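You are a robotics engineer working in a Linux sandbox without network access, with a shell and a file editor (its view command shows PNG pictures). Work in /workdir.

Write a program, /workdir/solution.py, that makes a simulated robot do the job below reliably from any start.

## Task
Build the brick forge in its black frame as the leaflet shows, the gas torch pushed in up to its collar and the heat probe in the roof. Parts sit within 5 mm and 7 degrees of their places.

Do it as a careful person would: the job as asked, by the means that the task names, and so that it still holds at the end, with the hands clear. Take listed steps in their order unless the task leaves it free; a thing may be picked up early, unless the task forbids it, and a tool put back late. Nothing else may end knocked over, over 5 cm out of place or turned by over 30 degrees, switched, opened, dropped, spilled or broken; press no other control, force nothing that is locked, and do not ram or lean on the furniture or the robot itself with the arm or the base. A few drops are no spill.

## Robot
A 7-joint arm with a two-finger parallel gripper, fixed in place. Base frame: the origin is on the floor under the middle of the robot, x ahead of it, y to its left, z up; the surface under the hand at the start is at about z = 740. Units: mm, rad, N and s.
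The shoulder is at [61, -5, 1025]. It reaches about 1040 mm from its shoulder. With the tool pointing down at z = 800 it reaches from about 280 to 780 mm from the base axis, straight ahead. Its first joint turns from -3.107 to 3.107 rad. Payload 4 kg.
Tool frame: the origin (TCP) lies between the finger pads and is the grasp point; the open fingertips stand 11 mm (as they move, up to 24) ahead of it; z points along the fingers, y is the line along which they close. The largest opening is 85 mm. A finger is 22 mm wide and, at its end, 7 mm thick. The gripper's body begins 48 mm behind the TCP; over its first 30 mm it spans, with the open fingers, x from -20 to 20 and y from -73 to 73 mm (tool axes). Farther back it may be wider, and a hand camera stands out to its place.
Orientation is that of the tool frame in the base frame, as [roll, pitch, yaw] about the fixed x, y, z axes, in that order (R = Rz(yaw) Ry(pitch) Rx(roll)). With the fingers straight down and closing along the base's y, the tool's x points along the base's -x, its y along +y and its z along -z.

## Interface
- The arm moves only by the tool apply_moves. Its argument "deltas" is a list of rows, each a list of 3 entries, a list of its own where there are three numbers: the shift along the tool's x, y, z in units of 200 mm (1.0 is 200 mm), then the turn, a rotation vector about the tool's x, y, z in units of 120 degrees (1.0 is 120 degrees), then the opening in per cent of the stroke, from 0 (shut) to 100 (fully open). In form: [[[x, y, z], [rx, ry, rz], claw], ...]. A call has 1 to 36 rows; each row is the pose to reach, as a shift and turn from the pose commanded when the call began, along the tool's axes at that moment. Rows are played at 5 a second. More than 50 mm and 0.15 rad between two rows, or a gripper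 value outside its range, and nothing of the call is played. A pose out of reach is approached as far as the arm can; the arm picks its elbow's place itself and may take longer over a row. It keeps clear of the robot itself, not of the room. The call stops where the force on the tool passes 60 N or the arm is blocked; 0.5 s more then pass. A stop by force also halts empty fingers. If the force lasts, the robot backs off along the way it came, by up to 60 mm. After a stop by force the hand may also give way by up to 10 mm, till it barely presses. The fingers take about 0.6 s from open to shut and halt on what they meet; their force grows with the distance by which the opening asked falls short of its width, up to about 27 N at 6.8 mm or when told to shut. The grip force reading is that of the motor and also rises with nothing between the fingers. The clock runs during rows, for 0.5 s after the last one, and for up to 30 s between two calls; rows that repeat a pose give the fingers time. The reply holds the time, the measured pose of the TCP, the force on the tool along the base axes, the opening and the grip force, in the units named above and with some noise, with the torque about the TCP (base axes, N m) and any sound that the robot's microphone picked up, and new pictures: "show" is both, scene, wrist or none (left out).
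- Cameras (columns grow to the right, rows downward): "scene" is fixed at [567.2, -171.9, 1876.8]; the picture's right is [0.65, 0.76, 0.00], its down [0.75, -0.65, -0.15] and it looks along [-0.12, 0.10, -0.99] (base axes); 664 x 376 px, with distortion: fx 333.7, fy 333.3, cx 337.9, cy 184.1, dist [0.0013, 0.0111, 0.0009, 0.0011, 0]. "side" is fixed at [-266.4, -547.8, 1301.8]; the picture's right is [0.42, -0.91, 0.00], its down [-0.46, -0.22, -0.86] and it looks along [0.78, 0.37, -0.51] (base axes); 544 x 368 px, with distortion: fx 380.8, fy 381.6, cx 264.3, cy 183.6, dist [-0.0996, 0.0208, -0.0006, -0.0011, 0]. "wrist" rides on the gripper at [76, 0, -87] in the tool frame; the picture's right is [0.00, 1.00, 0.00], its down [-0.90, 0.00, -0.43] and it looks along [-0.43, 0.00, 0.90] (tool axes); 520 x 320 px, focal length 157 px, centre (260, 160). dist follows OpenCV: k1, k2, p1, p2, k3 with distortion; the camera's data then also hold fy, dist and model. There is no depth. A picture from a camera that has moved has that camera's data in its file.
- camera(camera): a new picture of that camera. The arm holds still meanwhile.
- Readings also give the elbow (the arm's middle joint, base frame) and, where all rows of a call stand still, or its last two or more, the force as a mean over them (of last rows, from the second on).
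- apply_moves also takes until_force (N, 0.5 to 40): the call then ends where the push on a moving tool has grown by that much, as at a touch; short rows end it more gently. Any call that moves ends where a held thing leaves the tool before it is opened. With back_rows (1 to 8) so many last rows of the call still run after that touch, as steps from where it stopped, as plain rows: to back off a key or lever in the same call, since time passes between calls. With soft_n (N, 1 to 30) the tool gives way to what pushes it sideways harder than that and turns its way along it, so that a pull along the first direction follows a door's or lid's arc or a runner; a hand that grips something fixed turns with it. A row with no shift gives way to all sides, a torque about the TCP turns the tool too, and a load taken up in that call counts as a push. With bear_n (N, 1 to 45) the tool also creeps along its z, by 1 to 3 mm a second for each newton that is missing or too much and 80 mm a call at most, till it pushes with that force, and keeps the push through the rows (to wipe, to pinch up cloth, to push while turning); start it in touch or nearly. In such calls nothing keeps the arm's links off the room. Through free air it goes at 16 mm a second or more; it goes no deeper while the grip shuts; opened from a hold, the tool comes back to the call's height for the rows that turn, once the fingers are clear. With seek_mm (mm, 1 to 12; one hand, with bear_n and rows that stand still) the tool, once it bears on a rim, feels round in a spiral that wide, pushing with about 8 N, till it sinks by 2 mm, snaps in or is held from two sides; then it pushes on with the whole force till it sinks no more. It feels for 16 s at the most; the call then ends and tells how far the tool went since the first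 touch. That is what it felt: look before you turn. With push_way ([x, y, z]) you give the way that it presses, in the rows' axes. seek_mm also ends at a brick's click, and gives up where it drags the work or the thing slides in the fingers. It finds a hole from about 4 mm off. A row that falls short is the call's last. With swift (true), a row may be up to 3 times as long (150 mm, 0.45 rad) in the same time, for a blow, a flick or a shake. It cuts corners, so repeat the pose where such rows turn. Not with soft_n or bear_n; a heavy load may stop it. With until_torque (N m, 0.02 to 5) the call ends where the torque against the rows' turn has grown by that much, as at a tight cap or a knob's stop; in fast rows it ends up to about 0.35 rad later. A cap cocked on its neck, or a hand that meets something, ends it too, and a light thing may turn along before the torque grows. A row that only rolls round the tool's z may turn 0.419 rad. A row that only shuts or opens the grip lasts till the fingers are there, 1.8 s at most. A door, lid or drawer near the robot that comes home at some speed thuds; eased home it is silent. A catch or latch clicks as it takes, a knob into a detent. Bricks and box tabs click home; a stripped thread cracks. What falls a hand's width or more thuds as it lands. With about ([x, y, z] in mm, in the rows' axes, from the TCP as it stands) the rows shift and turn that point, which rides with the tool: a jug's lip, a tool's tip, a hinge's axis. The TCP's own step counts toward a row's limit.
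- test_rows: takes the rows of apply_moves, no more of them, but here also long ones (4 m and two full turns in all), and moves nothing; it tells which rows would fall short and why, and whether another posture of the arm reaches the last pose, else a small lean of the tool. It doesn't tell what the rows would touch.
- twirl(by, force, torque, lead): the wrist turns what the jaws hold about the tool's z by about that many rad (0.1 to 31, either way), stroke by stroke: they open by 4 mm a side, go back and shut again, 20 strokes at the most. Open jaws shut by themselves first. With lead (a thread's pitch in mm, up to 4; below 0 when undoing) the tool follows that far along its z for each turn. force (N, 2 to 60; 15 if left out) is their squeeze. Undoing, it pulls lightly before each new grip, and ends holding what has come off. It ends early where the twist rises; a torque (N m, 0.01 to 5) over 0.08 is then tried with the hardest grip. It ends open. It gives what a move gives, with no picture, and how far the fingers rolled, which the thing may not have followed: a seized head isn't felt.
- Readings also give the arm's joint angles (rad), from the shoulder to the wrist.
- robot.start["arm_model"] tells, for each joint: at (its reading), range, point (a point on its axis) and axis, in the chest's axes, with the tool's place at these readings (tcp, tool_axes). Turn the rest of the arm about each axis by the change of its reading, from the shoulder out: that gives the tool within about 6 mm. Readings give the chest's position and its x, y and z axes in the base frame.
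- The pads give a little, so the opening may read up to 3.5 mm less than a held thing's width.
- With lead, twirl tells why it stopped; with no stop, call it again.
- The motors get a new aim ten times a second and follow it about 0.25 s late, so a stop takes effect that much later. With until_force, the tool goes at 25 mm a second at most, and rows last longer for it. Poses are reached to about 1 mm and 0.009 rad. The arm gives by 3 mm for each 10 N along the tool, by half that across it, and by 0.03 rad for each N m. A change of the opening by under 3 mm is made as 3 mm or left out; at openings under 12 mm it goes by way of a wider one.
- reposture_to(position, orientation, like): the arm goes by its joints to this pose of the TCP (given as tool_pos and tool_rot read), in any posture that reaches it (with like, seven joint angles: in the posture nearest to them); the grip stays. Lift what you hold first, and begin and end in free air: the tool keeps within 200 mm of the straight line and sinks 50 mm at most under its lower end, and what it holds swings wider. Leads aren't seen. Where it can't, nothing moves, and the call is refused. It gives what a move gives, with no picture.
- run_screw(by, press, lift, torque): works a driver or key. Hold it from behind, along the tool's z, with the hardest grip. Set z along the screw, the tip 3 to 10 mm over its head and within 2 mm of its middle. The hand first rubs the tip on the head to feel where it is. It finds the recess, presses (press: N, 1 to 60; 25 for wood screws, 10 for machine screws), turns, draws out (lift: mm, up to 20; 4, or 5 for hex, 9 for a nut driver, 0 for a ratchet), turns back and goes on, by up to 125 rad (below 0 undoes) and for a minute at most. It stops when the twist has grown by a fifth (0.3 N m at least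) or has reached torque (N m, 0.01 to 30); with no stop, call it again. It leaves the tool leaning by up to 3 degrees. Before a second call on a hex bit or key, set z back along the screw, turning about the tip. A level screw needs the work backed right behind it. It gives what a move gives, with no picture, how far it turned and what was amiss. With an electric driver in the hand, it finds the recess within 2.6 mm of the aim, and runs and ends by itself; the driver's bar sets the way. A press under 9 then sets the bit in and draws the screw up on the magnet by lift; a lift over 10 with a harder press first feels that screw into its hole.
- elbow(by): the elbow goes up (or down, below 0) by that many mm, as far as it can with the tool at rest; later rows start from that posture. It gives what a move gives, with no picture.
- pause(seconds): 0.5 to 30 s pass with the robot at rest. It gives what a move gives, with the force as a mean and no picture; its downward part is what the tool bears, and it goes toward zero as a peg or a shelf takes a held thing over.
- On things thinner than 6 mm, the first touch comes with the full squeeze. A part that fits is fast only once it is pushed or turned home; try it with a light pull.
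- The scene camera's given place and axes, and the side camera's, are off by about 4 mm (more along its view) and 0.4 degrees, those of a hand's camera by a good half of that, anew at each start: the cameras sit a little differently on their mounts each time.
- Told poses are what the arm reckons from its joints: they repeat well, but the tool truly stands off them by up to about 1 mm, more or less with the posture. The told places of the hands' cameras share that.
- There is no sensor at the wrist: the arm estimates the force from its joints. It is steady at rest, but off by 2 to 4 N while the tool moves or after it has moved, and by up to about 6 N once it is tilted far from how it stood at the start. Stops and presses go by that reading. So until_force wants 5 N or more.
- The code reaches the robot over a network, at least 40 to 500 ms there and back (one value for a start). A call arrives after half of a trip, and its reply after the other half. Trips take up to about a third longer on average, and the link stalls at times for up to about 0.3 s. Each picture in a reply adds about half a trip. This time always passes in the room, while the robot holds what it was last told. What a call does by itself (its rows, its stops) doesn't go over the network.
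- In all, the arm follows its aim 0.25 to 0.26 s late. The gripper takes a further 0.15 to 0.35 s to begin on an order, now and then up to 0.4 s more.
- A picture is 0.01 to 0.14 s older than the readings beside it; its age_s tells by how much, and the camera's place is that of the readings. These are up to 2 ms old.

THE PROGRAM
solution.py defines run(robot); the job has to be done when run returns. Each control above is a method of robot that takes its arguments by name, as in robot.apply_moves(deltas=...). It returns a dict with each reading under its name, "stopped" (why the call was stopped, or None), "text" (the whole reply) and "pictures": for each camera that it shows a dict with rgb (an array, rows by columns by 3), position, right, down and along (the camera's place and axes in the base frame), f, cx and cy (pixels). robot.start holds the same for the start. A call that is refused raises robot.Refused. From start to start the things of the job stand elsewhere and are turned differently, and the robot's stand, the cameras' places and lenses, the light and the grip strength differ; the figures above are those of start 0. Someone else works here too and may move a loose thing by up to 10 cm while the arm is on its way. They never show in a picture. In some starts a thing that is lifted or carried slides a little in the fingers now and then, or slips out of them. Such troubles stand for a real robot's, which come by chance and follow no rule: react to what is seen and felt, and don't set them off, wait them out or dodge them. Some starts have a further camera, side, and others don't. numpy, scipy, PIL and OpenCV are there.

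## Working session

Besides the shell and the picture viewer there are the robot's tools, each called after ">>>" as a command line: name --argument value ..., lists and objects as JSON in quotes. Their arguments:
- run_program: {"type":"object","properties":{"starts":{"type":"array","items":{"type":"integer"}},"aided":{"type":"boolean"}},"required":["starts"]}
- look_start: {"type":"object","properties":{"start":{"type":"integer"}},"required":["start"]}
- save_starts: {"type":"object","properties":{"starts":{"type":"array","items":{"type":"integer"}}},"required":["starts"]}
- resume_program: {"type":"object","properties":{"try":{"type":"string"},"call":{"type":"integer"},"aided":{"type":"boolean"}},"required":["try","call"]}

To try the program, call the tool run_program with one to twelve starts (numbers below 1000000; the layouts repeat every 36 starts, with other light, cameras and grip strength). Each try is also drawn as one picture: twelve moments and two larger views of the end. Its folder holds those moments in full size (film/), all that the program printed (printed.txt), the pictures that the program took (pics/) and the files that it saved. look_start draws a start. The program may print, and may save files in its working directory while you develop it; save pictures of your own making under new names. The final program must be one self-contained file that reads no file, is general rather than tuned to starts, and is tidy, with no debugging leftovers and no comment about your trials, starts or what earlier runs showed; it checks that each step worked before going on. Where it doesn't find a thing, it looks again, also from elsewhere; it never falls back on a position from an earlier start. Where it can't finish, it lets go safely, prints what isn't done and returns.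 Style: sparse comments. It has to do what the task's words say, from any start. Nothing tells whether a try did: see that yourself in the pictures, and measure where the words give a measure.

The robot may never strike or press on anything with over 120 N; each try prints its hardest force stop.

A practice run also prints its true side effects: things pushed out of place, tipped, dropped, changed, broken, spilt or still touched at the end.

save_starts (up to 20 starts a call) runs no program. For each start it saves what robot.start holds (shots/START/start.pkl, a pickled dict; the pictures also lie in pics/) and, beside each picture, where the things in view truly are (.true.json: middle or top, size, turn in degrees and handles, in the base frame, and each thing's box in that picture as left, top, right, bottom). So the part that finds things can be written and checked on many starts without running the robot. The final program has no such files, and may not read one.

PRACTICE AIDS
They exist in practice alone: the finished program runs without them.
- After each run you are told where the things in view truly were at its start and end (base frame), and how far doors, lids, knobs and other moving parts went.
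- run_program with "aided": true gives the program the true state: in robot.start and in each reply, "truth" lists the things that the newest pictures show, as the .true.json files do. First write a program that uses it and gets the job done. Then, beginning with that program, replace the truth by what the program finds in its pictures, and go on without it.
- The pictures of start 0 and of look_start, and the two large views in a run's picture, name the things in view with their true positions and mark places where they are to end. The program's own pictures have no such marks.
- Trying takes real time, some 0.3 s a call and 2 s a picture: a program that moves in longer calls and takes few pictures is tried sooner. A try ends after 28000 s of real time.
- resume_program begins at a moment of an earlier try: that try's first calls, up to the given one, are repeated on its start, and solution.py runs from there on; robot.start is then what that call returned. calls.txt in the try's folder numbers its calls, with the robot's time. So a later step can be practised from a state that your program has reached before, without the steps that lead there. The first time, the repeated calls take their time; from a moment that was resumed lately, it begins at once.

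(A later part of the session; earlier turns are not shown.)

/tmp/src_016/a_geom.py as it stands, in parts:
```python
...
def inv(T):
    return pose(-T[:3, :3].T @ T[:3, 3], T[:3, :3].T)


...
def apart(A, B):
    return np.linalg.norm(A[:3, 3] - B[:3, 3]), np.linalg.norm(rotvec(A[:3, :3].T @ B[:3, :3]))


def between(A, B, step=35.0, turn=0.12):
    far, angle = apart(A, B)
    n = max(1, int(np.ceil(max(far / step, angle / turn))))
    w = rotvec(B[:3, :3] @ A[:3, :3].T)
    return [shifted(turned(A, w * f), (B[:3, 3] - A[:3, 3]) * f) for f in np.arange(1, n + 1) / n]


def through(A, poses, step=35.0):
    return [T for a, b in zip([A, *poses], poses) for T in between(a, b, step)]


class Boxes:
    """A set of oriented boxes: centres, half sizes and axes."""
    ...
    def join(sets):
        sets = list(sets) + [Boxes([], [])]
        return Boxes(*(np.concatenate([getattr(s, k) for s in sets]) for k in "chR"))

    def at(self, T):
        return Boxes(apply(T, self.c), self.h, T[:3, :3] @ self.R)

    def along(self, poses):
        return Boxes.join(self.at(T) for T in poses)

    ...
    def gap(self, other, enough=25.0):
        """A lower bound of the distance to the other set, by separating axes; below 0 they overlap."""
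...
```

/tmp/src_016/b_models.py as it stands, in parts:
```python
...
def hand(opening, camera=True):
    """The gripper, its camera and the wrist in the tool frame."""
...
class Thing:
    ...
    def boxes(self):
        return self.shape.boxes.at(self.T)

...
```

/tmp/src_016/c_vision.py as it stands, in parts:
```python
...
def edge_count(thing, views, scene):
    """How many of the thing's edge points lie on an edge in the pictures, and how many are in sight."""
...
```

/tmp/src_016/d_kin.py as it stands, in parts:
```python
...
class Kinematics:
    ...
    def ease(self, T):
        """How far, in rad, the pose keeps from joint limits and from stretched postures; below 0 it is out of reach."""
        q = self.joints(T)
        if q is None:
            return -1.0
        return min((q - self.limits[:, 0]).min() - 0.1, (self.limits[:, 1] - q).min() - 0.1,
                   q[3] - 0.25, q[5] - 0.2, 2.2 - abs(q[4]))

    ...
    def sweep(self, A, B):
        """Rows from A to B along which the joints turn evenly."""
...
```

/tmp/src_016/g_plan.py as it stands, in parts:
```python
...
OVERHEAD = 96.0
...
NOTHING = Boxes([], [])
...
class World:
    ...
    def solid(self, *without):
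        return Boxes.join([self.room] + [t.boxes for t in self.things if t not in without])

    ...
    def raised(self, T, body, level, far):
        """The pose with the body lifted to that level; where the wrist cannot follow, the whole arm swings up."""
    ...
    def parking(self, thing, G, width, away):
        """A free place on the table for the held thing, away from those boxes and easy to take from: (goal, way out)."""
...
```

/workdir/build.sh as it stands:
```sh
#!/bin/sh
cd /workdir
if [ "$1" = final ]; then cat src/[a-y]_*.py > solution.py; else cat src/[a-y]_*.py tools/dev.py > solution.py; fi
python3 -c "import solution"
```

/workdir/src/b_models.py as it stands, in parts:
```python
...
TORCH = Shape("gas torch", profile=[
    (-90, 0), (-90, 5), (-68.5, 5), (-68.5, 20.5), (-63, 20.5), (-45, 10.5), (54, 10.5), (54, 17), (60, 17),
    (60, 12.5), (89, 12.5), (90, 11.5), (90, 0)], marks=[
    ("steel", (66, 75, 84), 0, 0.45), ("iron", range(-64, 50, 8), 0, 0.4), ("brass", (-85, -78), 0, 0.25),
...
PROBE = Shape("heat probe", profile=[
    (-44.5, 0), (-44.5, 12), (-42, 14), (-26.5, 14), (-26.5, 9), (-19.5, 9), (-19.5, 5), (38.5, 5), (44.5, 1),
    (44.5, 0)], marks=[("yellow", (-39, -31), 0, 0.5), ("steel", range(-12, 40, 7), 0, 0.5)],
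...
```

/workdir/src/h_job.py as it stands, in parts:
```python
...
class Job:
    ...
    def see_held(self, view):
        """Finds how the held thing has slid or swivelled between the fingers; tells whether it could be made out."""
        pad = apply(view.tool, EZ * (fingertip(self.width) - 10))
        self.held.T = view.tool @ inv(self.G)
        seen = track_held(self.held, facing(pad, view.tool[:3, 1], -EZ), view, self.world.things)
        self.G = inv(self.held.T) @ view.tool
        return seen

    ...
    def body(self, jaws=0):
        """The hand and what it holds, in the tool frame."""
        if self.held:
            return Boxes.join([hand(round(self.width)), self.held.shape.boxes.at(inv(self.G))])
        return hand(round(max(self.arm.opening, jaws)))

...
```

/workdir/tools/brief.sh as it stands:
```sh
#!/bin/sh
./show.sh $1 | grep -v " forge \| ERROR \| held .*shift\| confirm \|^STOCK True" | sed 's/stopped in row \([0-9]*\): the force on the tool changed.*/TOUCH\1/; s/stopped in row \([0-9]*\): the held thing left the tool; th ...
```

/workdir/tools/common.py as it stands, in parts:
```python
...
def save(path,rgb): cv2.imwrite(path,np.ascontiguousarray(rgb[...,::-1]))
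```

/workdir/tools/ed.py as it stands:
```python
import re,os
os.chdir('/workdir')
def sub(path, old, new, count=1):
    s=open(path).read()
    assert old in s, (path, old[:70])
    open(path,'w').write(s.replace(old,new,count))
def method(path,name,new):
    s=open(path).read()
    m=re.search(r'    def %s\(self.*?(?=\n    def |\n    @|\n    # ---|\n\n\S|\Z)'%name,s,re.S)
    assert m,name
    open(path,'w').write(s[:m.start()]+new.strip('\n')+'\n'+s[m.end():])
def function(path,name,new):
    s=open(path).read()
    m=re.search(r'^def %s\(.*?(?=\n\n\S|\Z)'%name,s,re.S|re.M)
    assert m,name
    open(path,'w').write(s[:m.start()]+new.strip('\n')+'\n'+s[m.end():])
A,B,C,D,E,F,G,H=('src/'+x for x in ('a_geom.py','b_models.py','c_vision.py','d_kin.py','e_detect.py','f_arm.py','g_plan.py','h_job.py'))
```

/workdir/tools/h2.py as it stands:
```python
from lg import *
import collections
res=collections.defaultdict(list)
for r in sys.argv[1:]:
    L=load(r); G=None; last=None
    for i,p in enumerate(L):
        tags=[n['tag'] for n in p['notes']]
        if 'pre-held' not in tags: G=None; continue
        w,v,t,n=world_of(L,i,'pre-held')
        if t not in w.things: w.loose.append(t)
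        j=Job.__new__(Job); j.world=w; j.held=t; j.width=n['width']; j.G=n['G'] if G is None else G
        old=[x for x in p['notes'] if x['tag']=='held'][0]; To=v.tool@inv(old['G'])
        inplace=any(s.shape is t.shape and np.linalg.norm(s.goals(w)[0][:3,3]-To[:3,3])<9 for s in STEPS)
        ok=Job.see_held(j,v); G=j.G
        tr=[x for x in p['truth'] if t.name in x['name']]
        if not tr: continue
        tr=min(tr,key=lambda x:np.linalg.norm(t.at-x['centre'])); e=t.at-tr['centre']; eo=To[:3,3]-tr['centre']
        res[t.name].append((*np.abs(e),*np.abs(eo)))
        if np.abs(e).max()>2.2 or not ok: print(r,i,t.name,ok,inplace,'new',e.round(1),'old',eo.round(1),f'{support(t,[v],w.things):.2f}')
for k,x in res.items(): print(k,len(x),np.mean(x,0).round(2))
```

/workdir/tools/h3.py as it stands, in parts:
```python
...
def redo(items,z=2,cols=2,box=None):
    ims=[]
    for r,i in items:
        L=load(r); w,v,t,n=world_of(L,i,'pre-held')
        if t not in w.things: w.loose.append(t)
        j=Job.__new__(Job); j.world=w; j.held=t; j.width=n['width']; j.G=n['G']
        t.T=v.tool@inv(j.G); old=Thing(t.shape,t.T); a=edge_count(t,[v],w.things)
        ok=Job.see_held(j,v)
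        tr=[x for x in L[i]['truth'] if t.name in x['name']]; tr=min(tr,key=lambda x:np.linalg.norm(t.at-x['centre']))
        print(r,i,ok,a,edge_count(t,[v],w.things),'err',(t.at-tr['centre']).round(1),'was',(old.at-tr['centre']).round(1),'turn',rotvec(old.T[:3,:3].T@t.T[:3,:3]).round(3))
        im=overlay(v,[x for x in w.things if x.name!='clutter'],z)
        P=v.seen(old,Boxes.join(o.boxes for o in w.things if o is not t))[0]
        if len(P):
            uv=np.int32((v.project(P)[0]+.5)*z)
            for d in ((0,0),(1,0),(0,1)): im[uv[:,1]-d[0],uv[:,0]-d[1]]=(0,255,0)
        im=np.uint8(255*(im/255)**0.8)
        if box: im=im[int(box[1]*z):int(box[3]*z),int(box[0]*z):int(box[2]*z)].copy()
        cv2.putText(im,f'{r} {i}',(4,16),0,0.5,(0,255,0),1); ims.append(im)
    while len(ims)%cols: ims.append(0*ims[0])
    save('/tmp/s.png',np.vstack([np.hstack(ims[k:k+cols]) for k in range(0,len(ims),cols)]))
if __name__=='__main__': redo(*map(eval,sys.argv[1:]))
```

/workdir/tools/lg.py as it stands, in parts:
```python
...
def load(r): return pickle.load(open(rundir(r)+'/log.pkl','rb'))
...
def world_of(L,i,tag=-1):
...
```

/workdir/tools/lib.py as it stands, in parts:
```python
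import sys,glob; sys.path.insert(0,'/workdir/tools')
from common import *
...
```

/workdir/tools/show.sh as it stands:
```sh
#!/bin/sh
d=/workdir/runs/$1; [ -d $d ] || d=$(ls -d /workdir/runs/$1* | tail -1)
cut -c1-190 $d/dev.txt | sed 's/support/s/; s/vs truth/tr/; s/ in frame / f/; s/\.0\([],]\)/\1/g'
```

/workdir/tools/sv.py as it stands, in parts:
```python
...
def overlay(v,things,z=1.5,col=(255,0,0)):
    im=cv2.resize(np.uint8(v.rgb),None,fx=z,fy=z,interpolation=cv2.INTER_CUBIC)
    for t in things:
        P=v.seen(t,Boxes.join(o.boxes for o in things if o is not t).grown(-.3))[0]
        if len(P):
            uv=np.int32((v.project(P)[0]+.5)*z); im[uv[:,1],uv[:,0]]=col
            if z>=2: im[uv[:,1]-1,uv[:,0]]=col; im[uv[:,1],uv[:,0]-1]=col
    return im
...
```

```bash
cd /workdir/tools; cat > /tmp/e.py <<'EOF'
import sys; sys.path.insert(0,'/workdir/tools')
from ed import *
sub(B,'''    (-90, 0), (-90, 5), (-68.5, 5), (-68.5, 20.5), (-63, 20.5), (-45, 10.5), (54, 10.5), (54, 17), (60, 17),
    (60, 12.5), (89, 12.5), (90, 11.5), (90, 0)], marks=[''','''    (-90, 0), (-90, 4.8), (-75, 4.8), (-75, 7.5), (-68.5, 7.5), (-68.5, 20.5), (-61.2, 20.5), (-42, 10.5), (54, 10.5),
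    (54, 16.6), (59.5, 16.6), (59.5, 12.5), (89, 12.5), (90, 11.5), (90, 0)], marks=[''')
sub(B,"(-19.5, 5), (38.5, 5), (44.5, 1),","(-19.5, 5), (39.8, 5), (44.5, 1.5),")
EOF
python3 /tmp/e.py; cd /workdir; ./build.sh final; cd tools; python3 t3.py torch | awk 'NR<24 || /ring/'; sed -i 's/if np.abs(e).max()>2.2 or not ok/if (np.abs(e).max()>2.2 or not ok) and not (r<"016" and t.shape is PROBE)/' h2.py; python3 h2.py 015_start0 015_start4 015_start5 015_start6 016_start0 016_start1 016_start12 016_start13 016_start3 016_start4 016_start5 016_start6
```

```text
x   -89 r   4.8 near n   5 +0.07 far n  33 -0.20
x   -88 r   4.8 near n  15 +0.02 far n  16 -0.07
x   -86 r   4.8 near n  13 +0.09 far n  27 -0.14
x   -85 r   4.8 near n   7 -0.06 far n   3 -0.03
x   -83 r   4.8 near n  12 +0.02 far n  14 -0.22
x   -82 r   4.8 near n  14 -0.09 far n  14 -0.14
x   -80 r   4.8 near n  22 -0.02 far n  24 -0.22
x   -79 r   4.8 near n   4 -0.04 far n   4 -0.29
x   -77 r   4.8 near n   4 +0.26 far n  11 +0.07
x   -76 r   4.8 near n  17 +0.23 far n  17 +0.11
x   -73 r   7.5 near n  93 +0.23 far n  28 +0.13
x   -70 r   7.5 near n  86 +0.24 far n  28 +0.24
x   -67 r  20.5 near n 127 -0.00 far n  53 -0.01
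x   -63 r  20.5 near n 127 +0.03 far n  53 +0.00
x   -60 r  19.7 near n 116 +0.40 far n  63 +0.17
x   -56 r  18.0 near n 118 +0.45 far n  62 +0.21
x   -53 r  16.3 near n 119 +0.41 far n  61 +0.25
x   -50 r  14.7 near n 121 +0.38 far n  68 +0.30
x   -47 r  13.0 near n 121 +0.36 far n  76 +0.47
x   -44 r  11.3 near n 112 +0.02 far n  54 +0.50
x   -41 r  10.5 near n  54 -0.04 far n  40 +0.56
x   -40 r  10.5 near n  66 -0.04 far n  30 +0.42
x   -38 r  10.5 near n  82 -0.06 far n  62 +0.02
ring -90.0 4.8 190 [-0.1   0.04  0.24]
ring -75.0 7.5 175 [0.39 0.99 1.3 ]
ring -68.5 20.5 1402 [-0.32 -0.06  0.05]
ring -61.2 20.5 156 [0.01 0.15 0.36]
ring 54.0 16.6 352 [-0.3   0.02  0.28]
ring 59.5 16.6 800 [-2.32 -1.22  0.3 ]
ring 89.0 12.5 510 [-0.41  0.07  0.47]
ring 90.0 11.5 140 [-0.63 -0.08  0.19]
015_start4 64 gas torch False True new [-0.2  0.5 -0.8] old [-0.2  0.2 -3.3] 0.00
015_start6 48 gas torch True False new [ 0.7 -0.4 -3.1] old [ 0.7 -0.4 -2. ] 0.83
016_start12 24 wall brick True True new [-2.3 -0.7  1.8] old [-2.  -0.7  1.4] 0.89
016_start12 67 door brick True False new [-1.7  1.2 -2.2] old [-1.9  1.5 -2.6] 0.90
016_start12 68 door brick True True new [-1.8  0.2 -2.5] old [-1.9  0.5 -2.9] 0.33
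016_start12 71 door brick True False new [-2.1  1.1 -2.4] old [-2.1  0.5 -2.4] 0.92
016_start13 77 wall brick True False new [ 1.2  0.1 -4.3] old [ 1.5  0.1 -2.7] 0.82
016_start13 90 wall brick True False new [-0.5  2.3  0.3] old [ 3.2 -2.  -0.3] 0.81
016_start13 91 wall brick True False new [  1.4  -0.5 -17.2] old [ 1.5 -0.5 -2.5] 0.88
016_start13 98 wall brick True False new [ 0.7 -1.  -4.9] old [ 1.1 -1.1 -3.4] 0.88
016_start13 115 wall brick True False new [ 0.4  0.3 -2.2] old [ 0.4  0.3 -1.2] 0.80
016_start4 55 gas torch False True new [-0.2  0.3 -0.8] old [-0.3 -0.3 -0.5] 0.00
016_start5 14 wall brick True False new [-0.  -0.4 -3.1] old [ 0.5 -0.3 -2.1] 0.86
hearth slab 50 [0.53 0.48 1.   0.49 0.4  0.76]
heat probe 98 [0.9  0.76 1.6  2.18 3.33 2.01]
wall brick 109 [0.52 0.38 0.83 0.61 0.4  1.08]
back brick 30 [0.51 0.42 0.58 0.54 0.31 0.45]
roof brick 60 [0.46 0.4  0.41 0.46 0.43 0.34]
drilled roof brick 30 [0.47 0.31 0.39 0.47 0.32 0.31]
gas torch 46 [0.5  0.5  0.77 0.47 0.55 0.91]
door brick 169 [0.56 0.38 0.6  5.16 4.7  3.07]
```

```bash
cd /workdir/tools; ./show.sh 016_start13 | awk '/#88 /{p=1} p' | head -12; python3 - <<'EOF'
from h3 import *
L=load('016_start13')
w,v,t,n=world_of(L,90,'pre-held'); j=Job.__new__(Job); j.world=w; j.held=t; j.width=n['width']; j.G=n['G']; Job.see_held(j,v); G=j.G
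im0=overlay(v,[t],2.5)
w,v,t,n=world_of(L,91,'pre-held'); j.world=w; j.held=t; j.G=G; t.T=v.tool@inv(G); print(edge_count(t,[v],w.things)); im1=overlay(v,[t],2.5)
Job.see_held(j,v); print(edge_count(t,[v],w.things), (inv(G)@j.G).round(2)); im2=overlay(v,[t],2.5)
save('/tmp/s.png',np.hstack([im[100:700,350:950] for im in (im0,im1,im2)]))
EOF
```

```text
  #88 held wall brick shift [-0.1,0.4,0.4] turn [9,13,2] s 0.90 tr [-0.3,0.6,0.4] tilt 90 f[-40.5,299.4,176.4]
   t786 play 1 jaws 0/76.0 [6] off [0,0.4,2.3] [1,-4,-3] F [-1,-1,-4] stopped in row 1: the force on the tool changed by as much a 
MOVE wall brick -> aside cost 1.7 width 76.0 open 85 G [62,5,0] z [0.46,-0.55,-0.7] real 912
  #89 confirm wall brick [436.1,310,816] moved [1.1,1,0] s 0.96 colour 0.87 tr [0.1,1,0] tilt 90
  #90 held wall brick shift [-0.4,0.3,-1.6] turn [-1,-49,1] s 0.80 tr [3.2,-2,-0.3] tilt 90 f[-37,296.7,175.7]
  #91 held wall brick shift [0.1,-0.2,-0] turn [0,18,-0] s 0.88 tr [1.5,-0.5,-2.5] tilt 90 f[13.2,280.2,117.5]
MOVE wall brick -> aside cost 1.5 width 76.0 open 85 G [3,9,0] z [0.7,-0.14,-0.7] real 958
  #92 confirm wall brick [489.3,291.8,756] moved [0.3,0.8,0] s 0.95 colour 0.97 tr [1.3,-0.2,0] tilt 90
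  #93 confirm wall brick [488.7,291.9,756] moved [-0.6,0.1,-0] s 0.84 colour 0.95 tr [0.7,-0.1,0] tilt 90
  #94 held wall brick shift [-0.4,-0,0.3] turn [-1,-12,1] s 0.81 tr [-0,0.4,-0.3] tilt 90 f[12.7,282.2,115.7]
  #95 held wall brick shift [-0,0.2,-0.2] turn [1,3,2] s 0.80 tr [0.3,-0.1,0.6] tilt 90 f[-41,298.6,176.7]
MOVE wall brick -> aside cost 1.7 width 76.0 open 85 G [62,5,0] z [0.46,-0.55,-0.7] real 1014
(np.int64(25), 47)
(np.int64(45), 46) [[ 0.96 -0.   -0.26  1.55]
 [ 0.    1.    0.   -0.18]
 [ 0.26 -0.    0.96 -4.23]
 [ 0.    0.    0.    1.  ]]
```

View /tmp/s.png

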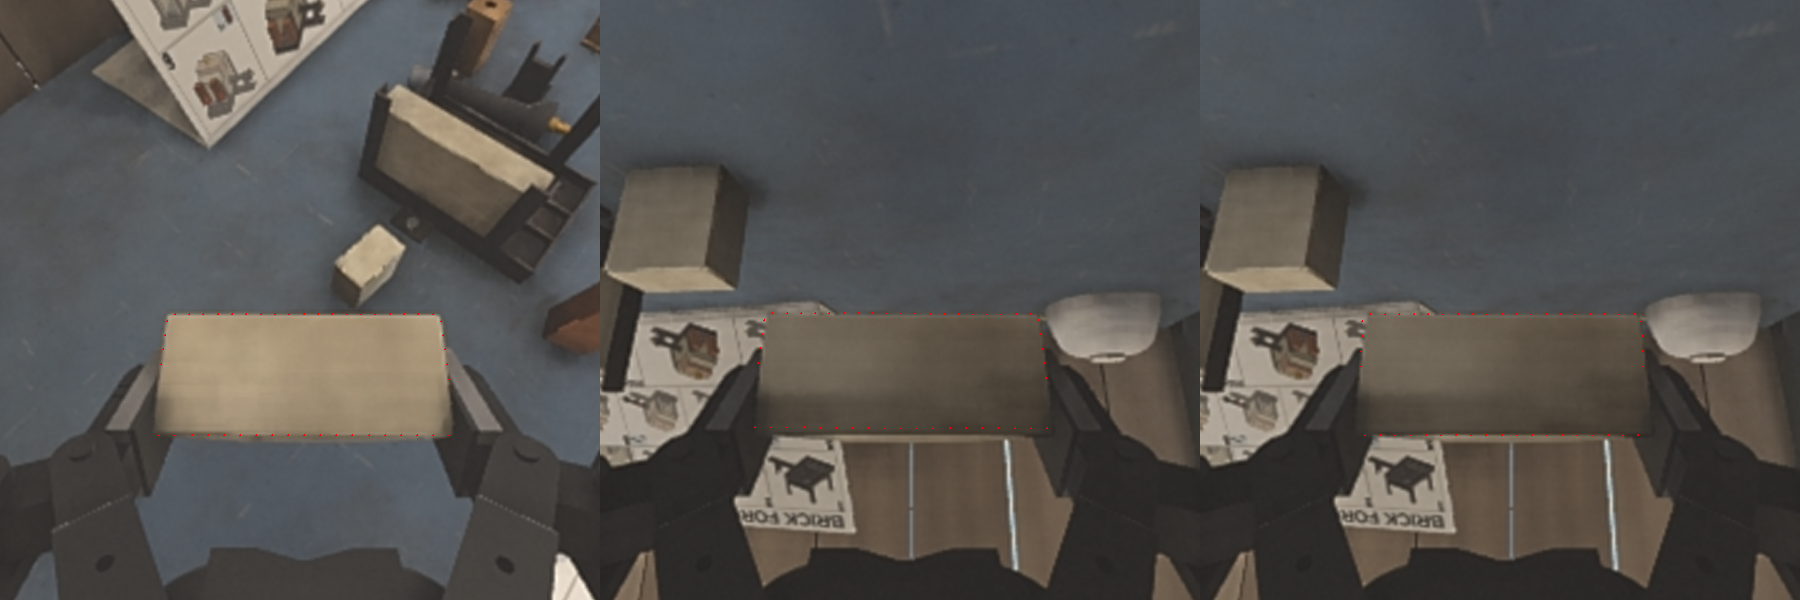

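```bash
cd /workdir/tools; ./show.sh 016_start12 | awk '/MOVE door/{p=1} p' | head -60
```

```text
MOVE door brick -> left door cost 1.0 width 40.0 open 48 G [7,0,43] z [-0.11,-0.03,-0.99] real 441
  #65 confirm door brick [382,-374.2,781] moved [-0.3,0.2,0] s 0.73 colour 0.86 tr [-1,-1.2,-0] tilt 0
  #66 held door brick shift [-0.1,-0.1,-0.1] turn [-2,7,-1] s 0.92 tr [-1.3,-0.7,0.1] tilt 0 f[-41.3,96.9,141]
  #67 held door brick shift [2,0,-1.9] turn [-4,29,-1] s 0.90 tr [-1.9,1.5,-2.6] tilt 0 f[-106.6,41.3,82.3]
  #67 forge [0.04,0.19,0.04] -1.1
  #68 held door brick shift [-0.1,0,-0.1] turn [0,-0,-0] s 0.33 tr [-1.9,0.5,-2.9] tilt 1 f[-99,40.3,53]
  #68 ERROR left door mean [-2,-0.2,-2] max [2.6,0.3,2.3] tr [-1.9,0.5,-2.9] tilt 1
  #69 ERROR left door mean [-0,-0.6,0] max [0.1,0.6,0] tr [-1.8,-0.1,0.2] tilt 0
MOVE door brick -> aside cost 0.5 width 32.0 open 58 G [0,-1,36] z [-0.01,0.12,-0.99] real 487
  #70 confirm door brick [341.3,-598.7,781] moved [0.5,-0.7,-0] s 0.91 colour 0.96 tr [-1.7,-0.7,-0] tilt 0
  #71 held door brick shift [1.6,-0.6,-2.1] turn [3,-7,-7] s 0.88 tr [-2.1,0.5,-2.4] tilt 0 f[88.2,-90.4,138.4]
TROUBLE no free way for the arm
  #72 held door brick shift [0,0.2,0] turn [-2,-9,1] s 0.84 tr [0.3,-0.3,-1.8] tilt 1 f[-80.4,292.4,141]
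PLACED 0.64 0.59 0.76 0.63 0.84 0.84 0.84 0.78 0.59 0.81
STOCK True 1 ['leafl', 'probe', 'torch', 'clutt', 'clutt'] holes crown
MOVE door brick -> right door cost 1.0 width 40.0 open 66 G [-7,0,43] z [0.11,-0.05,-0.99] real 548
  #81 confirm door brick [493.1,-207.9,781] moved [0.2,-0.1,0] s 0.93 colour 0.95 tr [-0.9,-0.9,0] tilt 0
  #82 held door brick shift [-0.1,-0,-0.3] turn [-0,2,-1] s 0.86 tr [-1.2,-0.4,-0] tilt 0 f[-80,292.7,140.8]
  #83 held door brick shift [0.6,-0.3,-1.2] turn [2,8,-3] s 0.88 tr [-2.1,-0.2,-1.3] tilt 0 f[-105.3,-41,82.5]
  #83 forge [0.12,0.03,-0.01] -1.8
   t544 play 4 jaws 0/40.0 [9] off [-1.1,0.4,8] [0,2,2] F [0,0,-2] stopped in row 4: the force on the tool changed by as much a 
  #84 held door brick shift [0.1,0,0.1] turn [0,-0,0] s 0.37 tr [-1.6,-0.4,-2] tilt 1 f[-97.8,-40.9,61.9]
  #84 ERROR right door mean [-0.8,-0.4,6.9] max [0.9,0.5,6.9] tr [-1.6,-0.4,-2] tilt 1
  #85 held door brick shift [-0.2,0.1,0] turn [0,13,0] s 0.88 tr [-2.4,0.1,-1.8] tilt 1 f[-103.6,-40.4,85.1]
  #85 forge [0.18,0.06,0.04] -0.8
   t550 play 4 jaws 0/40.0 [9] off [-0.3,1,8] [-0,-9,-3] F [-0,-0,-0] stopped in row 4: the force on the tool changed by as much a 
  #86 held door brick shift [-0.1,-0,-0.1] turn [-0,0,0] s 0.40 tr [-1.6,0.6,-2.2] tilt 0 f[-97.9,-41.1,61.7]
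  #86 ERROR right door mean [-0.9,-0.6,6.7] max [1.3,0.7,6.8] tr [-1.6,0.6,-2.2] tilt 0
  #87 held door brick shift [-0,-0.1,0.1] turn [0,5,-0] s 0.84 tr [-2.2,0.3,-1.4] tilt 1 f[-102.4,-41.7,84.4]
  #87 forge [-0.09,0,0.02] 0.6
   t556 play 4 jaws 0/40.0 [9] off [-1,0.4,8.5] [-0,2,1] F [-2,-1,0] stopped in row 4: the force on the tool changed by as much a 
  #88 held door brick shift [-0.2,-0.1,-0.2] turn [0,0,-0] s 0.43 tr [-1.5,-0,-1.7] tilt 0 f[-97.4,-40,62.2]
  #88 ERROR right door mean [-0.4,0.5,7.2] max [0.5,0.5,7.2] tr [-1.5,-0,-1.7] tilt 0
  #89 held door brick shift [-0.2,-0,0.1] turn [-0,15,0] s 0.90 tr [-1.5,-0.2,-1.7] tilt 0 f[-102.2,-39.4,84.2]
  #89 forge [-0.07,-0.04,0] -0.4
   t561 play 4 jaws 0/40.0 [9] off [0.3,0,8.4] [2,-1,3] F [-1,2,-0] stopped in row 4: the force on the tool changed by as much a 
  #90 held door brick shift [-0.2,-0.1,-0.2] turn [-0,-0,-0] s 0.47 tr [-1.8,-0.2,-1.8] tilt 0 f[-97.3,-40.3,62]
  #90 ERROR right door mean [-0.3,0.2,7] max [0.4,0.4,7.1] tr [-1.8,-0.2,-1.8] tilt 0
  #91 held door brick shift [0.2,0.1,0.3] turn [0,6,0] s 0.84 tr [-1.6,-0.1,-2.4] tilt 0 f[-102.9,-40.2,83.4]
  #91 forge [0.13,0.04,0.02] -0.1
   t568 play 4 jaws 0/40.0 [9] off [-1.2,0.9,0.7] [2,0,-3] F [-1,-0,-1] stopped in row 4: the force on the tool changed by as much a 
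  #92 held door brick shift [0,0,0] turn [-0,0,0] s 0.33 tr [-1.8,-0.6,-1.3] tilt 0 f[-97.2,-40.6,54.5]
  #92 ERROR right door mean [-0.2,-0.1,-0.5] max [0.3,0.2,0.5] tr [-1.8,-0.6,-1.3] tilt 0
  #93 ERROR right door mean [0.6,-0.8,-0] max [0.7,0.8,0.1] tr [-1.7,-1.6,0.2] tilt 0
  NOT STAYING wall brick [310,-504,798] 0.49 0.76
  ANYWHERE wall brick ('[-71,-538,956]', '[0.97,0.19,-0.12]', np.float64(0.75), 'tr [-382.2,-35.4,158.5] tilt 0')
PLACED 0.27 0.86 0.49 0.55 0.79 0.80 0.88 0.77 0.66 0.91 0.85
END real 628
```

```bash
cd /workdir/tools; ./show.sh 016_start3 | head -40; ./brief.sh 016_start13 | head -40
```

```text
  ANYWHERE heat probe ('[683,175,751]', '[-0.11,-0,0.99]', np.float64(0.92), 'tr [0.8,0.1,0.7] tilt 83')
  ANYWHERE gas torch ('[754,130,758]', '[-0.07,-0,1]', np.float64(0.83), 'tr [0.8,-0.3,-1] tilt 2')
STOCK True 11 ['leafl', 'probe', 'torch', 'clutt'] holes [0.03,1.01] [0.59,0.32] crown [[0.02,0.98],[3.24,3.63]]
FRAME [574.8,259.5,740] -0.05 moved [-0.4,-0.9,-0] mount [-1.5,-0.7,1.6,-0.2,2.2,-0.3]
STOCK True 11 ['leafl', 'probe', 'torch', 'clutt'] holes [0.03,2.02] [0.59,0.64] crown [[0.03,1.89],[4.03,4.63]]
MOVE hearth slab -> hearth slab cost 0.9 width 55.0 open 81 G [0,0,17] z [0,-0,-1] real 70
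  #8 confirm hearth slab [554.2,401,751] moved [0,-0.3,-0] s 0.86 colour 0.98 tr [0.2,-1,-0] tilt 0
  #9 held hearth slab shift [0.6,-0.3,-0.2] turn [0,-2,6] s 0.89 tr [0,-0.8,-0.4] tilt 0 f[-19.9,140.7,110.6]
  #10 held hearth slab shift [-0.6,-0.1,-0.3] turn [0,12,-1] s 0.91 tr [-0.6,-0.8,-0.7] tilt 0 f[-4.4,-0.3,72.3]
  #10 forge [-0.1,-0.08,-0.04] 0.9
  #11 held hearth slab shift [-0,-0.1,-0] turn [0,2,0] s 0.88 tr [-0.3,-0.9,-0.5] tilt 0 f[1,-0.3,24.6]
  #11 ERROR hearth slab mean [1,-0.3,-0.4] max [1.1,0.5,1] tr [-0.3,-0.9,-0.5] tilt 0
  #12 ERROR hearth slab mean [-0.1,-0.5,-0.5] max [0.3,0.9,1] tr [-1.4,-1.1,-0.5] tilt 0
MOVE wall brick -> plain wall cost 4.7 width 32.0 open 58 G [-1,0,33] z [0.28,0.27,-0.92] real 107
  #13 confirm wall brick [731.1,498,778] moved [-0.8,-0.3,-0] s 0.90 colour 0.97 tr [0.1,-1,-0] tilt 0
TROUBLE the fingers did not close on the wall brick
  NOT STAYING wall brick [731,498,778] 0.24 0.80
STOCK True 10 ['leafl', 'probe', 'torch', 'clutt', 'clutt'] holes [0.5,1.15] [0.04,1.29] crown [[0.03,0.98],[3.2,3.63]]
MOVE wall brick -> plain wall cost 4.7 width 32.0 open 58 G [-1,0,33] z [0.28,0.27,-0.92] real 149
  #21 confirm wall brick [741.8,503.6,778] moved [0.2,-0.3,-0] s 0.88 colour 0.97 tr [-0.2,-1.4,0] tilt 0
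TROUBLE the fingers did not close on the wall brick
  NOT STAYING wall brick [742,504,778] 0.31 0.81
STOCK True 10 ['leafl', 'probe', 'torch', 'clutt'] holes [0.53,1.47] [0.03,1.08] crown [[0.03,0.98],[3.15,3.63]]
MOVE wall brick -> plain wall cost 5.6 width 32.0 open 58 G [-2,0,41] z [0.34,0.31,-0.89] real 189
  #27 confirm wall brick [752.7,509,778] moved [0.3,-1.1,-0] s 0.84 colour 0.96 tr [0.7,-1,-0] tilt 0
TROUBLE the fingers did not close on the wall brick
STOCK True 10 ['leafl', 'probe', 'torch', 'clutt'] holes [0.54,1.78] [0.03,2.31] crown [[0.03,0.98],[3.11,3.63]]
MOVE wall brick -> plain wall cost 5.6 width 32.0 open 58 G [-2,0,41] z [0.33,0.31,-0.89] real 224
  #33 confirm wall brick [757.4,511.9,778] moved [4.7,2.9,0] s 0.80 colour 0.97 tr [0.4,-1.1,0] tilt 0
TROUBLE the fingers did not close on the wall brick
TROUBLE the plain wall could not be placed
END real 240
  ANYWHERE heat probe ('[618,-245,751]', '[-0.13,-0,0.99]', np.float64(0.95), 'tr [-0.2,0.3,1.5] tilt 82')
  ANYWHERE gas torch ('[500,-84,759]', '[-0.04,-0,1]', np.float64(0.84), 'tr [1,0.7,-0.3] tilt 23')
FRAME [475.4,10.4,740] -0.01 moved [-0.2,0.2,-0] mount [-0.7,1.3,-1.4,-2.8,-2.7,-2]
MOVE hearth slab -> hearth slab c0.9 w55.0 o81 G [0,0,17] z [-0,0,-1] @65
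   t70 play 10 jaws 0/0.0  off [65.5,54.5,-3.2] [0,2,865] F [0,-1,-1] LEFT4 ['heard: thud']
TROUBLE the hearth slab has slipped out of the fingers
PLACED
MOVE hearth slab -> hearth slab c0.9 w55.0 o81 G [0,0,17] z [-0,0,-1] @120
   t124 play 10 jaws 0/0.0  off [54.4,41.5,-2.3] [-2,-1,670] F [1,-1,-1] LEFT5 ['heard: thud']
TROUBLE the hearth slab has slipped out of the fingers
PLACED
MOVE hearth slab -> hearth slab c0.9 w55.0 o81 G [0,0,17] z [-0,0,-1] @171
MOVE wall -> plain wall c0.4 w32.0 o58 G [0,0,33] z [0,0,-1] @204
MOVE wall -> drilled wall c0.4 w32.0 o58 G [0,0,33] z [0,-0,-1] @231
   t234 play 12 jaws 0/0.0  off [71.8,274.9,-6.1] [4,6,-408] F [2,-3,-0] LEFT6 ['heard: thud']
TROUBLE the wall has slipped out of the fingers
MOVE wall -> aside c0.4 w76.0 o85 G [0,2,0] z [0,0,-1] @279
   t306 play 1 jaws 0/76.0 [6] off [-0.5,-0.6,1.4] [2,-5,-2] F [1,-1,-2] TOUCH1
MOVE wall -> aside c1.2 w76.0 o85 G [3,9,0] z [-0.47,-0.38,-0.8] @312
   t340 play 1 jaws 0/76.0 [6] off [0.7,0.3,1.7] [-2,1,7] F [-2,-0,-4] TOUCH1
MOVE wall -> aside c1.7 w76.0 o85 G [62,5,0] z [0.46,-0.55,-0.7] @355
MOVE wall -> aside c1.5 w76.0 o85 G [3,9,0] z [0.7,-0.14,-0.7] @406
   t427 play 1 jaws 0/76.0 [6] off [-0.1,-0.3,1.9] [-0,-3,-1] F [-1,1,-4] TOUCH1
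MOVE wall -> aside c1.7 w76.0 o85 G [62,5,0] z [0.46,-0.55,-0.7] @468
   t463 play 1 jaws 0/76.0 [6] off [-0.2,1.1,9.9] [-1,2,-4] F [-2,0,-2] TOUCH1
MOVE wall -> aside c1.5 w76.0 o85 G [3,9,0] z [0.7,-0.14,-0.7] @519
MOVE wall -> aside c1.7 w76.0 o85 G [62,5,0] z [0.46,-0.55,-0.7] @576
   t550 play 1 jaws 0/76.0 [6] off [0.3,-0.7,6.2] [2,4,-3] F [0,-0,-2] TOUCH1
MOVE wall -> aside c1.5 w76.0 o85 G [3,9,0] z [0.7,-0.14,-0.7] @621
   t603 play 1 jaws 0/76.0 [6] off [-0.5,0.1,2.6] [8,-0,10] F [-3,-0,-4] TOUCH1
MOVE wall -> aside c1.7 w76.0 o85 G [62,5,0] z [0.46,-0.55,-0.7] @684
MOVE wall -> aside c1.5 w76.0 o85 G [3,9,0] z [0.7,-0.14,-0.7] @734
   t697 play 1 jaws 0/76.0 [6] off [-0.1,-0.8,2] [-3,5,-3] F [-1,-1,-3] TOUCH1
MOVE wall -> aside c1.7 w76.0 o85 G [62,5,0] z [0.46,-0.55,-0.7] @803
MOVE wall -> aside c1.5 w76.0 o85 G [3,9,0] z [0.7,-0.14,-0.7] @854
   t786 play 1 jaws 0/76.0 [6] off [0,0.4,2.3] [1,-4,-3] F [-1,-1,-4] TOUCH1
MOVE wall -> aside c1.7 w76.0 o85 G [62,5,0] z [0.46,-0.55,-0.7] @912
MOVE wall -> aside c1.5 w76.0 o85 G [3,9,0] z [0.7,-0.14,-0.7] @958
MOVE wall -> aside c1.7 w76.0 o85 G [62,5,0] z [0.46,-0.55,-0.7] @1014
MOVE wall -> aside c1.5 w76.0 o85 G [3,9,0] z [0.7,-0.14,-0.7] @1062
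```

```bash
cd /workdir/tools; cat > r1.py <<'EOF'
from lg import *
L=load('016_start12'); w,v,t,n=world_of(L,71,'held')
G=n['G']; body=Boxes.join([hand(round(n['width'])),t.shape.boxes.at(inv(G))])
goal,out=w.parking(t,G,n['width'],NOTHING)
B=w.raised(goal@G,body,OVERHEAD+4,900); A=v.tool; solid=w.solid(t)
print(A.round(2),B.round(2),w.table.round(2),w.half,sep='\n')
need,wide=min(12,body.along([A,B]).gap(solid)-1.5),Boxes.join([solid,w.overhead]); print(need)
for level, far in ((0, 900), (135, 900), (180, 900), (135, 600), (200, 900), (200, 560), (240, 520), (300, 480)):
    a, b = (w.raised(T, body, level, far) for T in (A, B))
    rows = [*between(A, a), a, *w.kin.sweep(a, b), b, *between(b, B)] if level else w.kin.sweep(A, B)
    poses = through(A, rows, 20)
    midway = [T for T in poses if all(np.hypot(*(T - E)[:2, 3]) > 30 or apart(T, E)[1] > 0.35 for E in (A, B))]
    print(level,far,[round(w.kin.ease(T),2) for T in (a,b)],round(body.along(midway).gap(wide),1),round(body.along(midway).gap(w.room),1),round(body.along(poses).gap(solid),1),[(x.name,round(body.along(poses).gap(x.boxes),1)) for x in w.things if x is not t and body.along(poses).gap(x.boxes)<12])
EOF
python3 r1.py; python3 lg.py 016_start12 "[(71,'held'),(70,'confirm')]" 1.6
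```

```text
[[ 6.000e-02 -1.000e+00 -1.000e-02  3.410e+02]
 [-9.900e-01 -6.000e-02  1.200e-01 -6.003e+02]
 [-1.200e-01  0.000e+00 -9.900e-01  9.163e+02]
 [ 0.000e+00  0.000e+00  0.000e+00  1.000e+00]]
[[-4.2000e-01 -9.0000e-01  6.0000e-02  4.9219e+02]
 [-9.0000e-01  4.3000e-01  1.1000e-01 -2.1077e+02]
 [-1.3000e-01 -0.0000e+00 -9.9000e-01  9.1873e+02]
 [ 0.0000e+00  0.0000e+00  0.0000e+00  1.0000e+00]]
[[ 7.100e-01  7.100e-01  0.000e+00  3.975e+02]
 [-7.100e-01  7.100e-01  0.000e+00 -5.535e+02]
 [ 0.000e+00  0.000e+00  1.000e+00  7.400e+02]
 [ 0.000e+00  0.000e+00  0.000e+00  1.000e+00]]
[341.53256226 589.72705078]
2.046960110438281
0 900 [np.float64(0.07), np.float64(0.84)] -9.6 25.0 -10.5 [('frame', np.float64(-10.5)), ('wall brick', np.float64(9.0)), ('wall brick', np.float64(2.7)), ('back brick', np.float64(6.0)), ('roof brick', np.float64(-9.6))]
135 900 [np.float64(0.05), np.float64(0.8)] 9.8 25.0 3.6 [('frame', np.float64(6.0)), ('roof brick', np.float64(3.6))]
180 900 [np.float64(0.03), np.float64(0.68)] 25.0 25.0 1.0 [('frame', np.float64(1.0)), ('roof brick', np.float64(1.4))]
135 600 [np.float64(0.36), np.float64(0.8)] -12.2 25.0 -12.2 [('frame', np.float64(-2.5)), ('wall brick', np.float64(7.7)), ('roof brick', np.float64(-6.1)), ('drilled roof brick', np.float64(-12.2)), ('heat probe', np.float64(-3.0))]
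200 900 [np.float64(0.0), np.float64(0.62)] 25.0 25.0 0.0 [('frame', np.float64(0.0)), ('roof brick', np.float64(1.4))]
200 560 [np.float64(0.29), np.float64(0.62)] 0.3 25.0 -2.4 [('frame', np.float64(-2.4)), ('wall brick', np.float64(11.7)), ('roof brick', np.float64(-2.4)), ('drilled roof brick', np.float64(1.1))]
240 520 [np.float64(0.27), np.float64(0.5)] 2.6 25.0 -3.4 [('frame', np.float64(-0.9)), ('roof brick', np.float64(-3.4)), ('drilled roof brick', np.float64(2.6))]
300 480 [np.float64(0.15), np.float64(0.32)] 4.4 25.0 -3.1 [('frame', np.float64(-0.1)), ('roof brick', np.float64(-3.1)), ('drilled roof brick', np.float64(4.4))]
```

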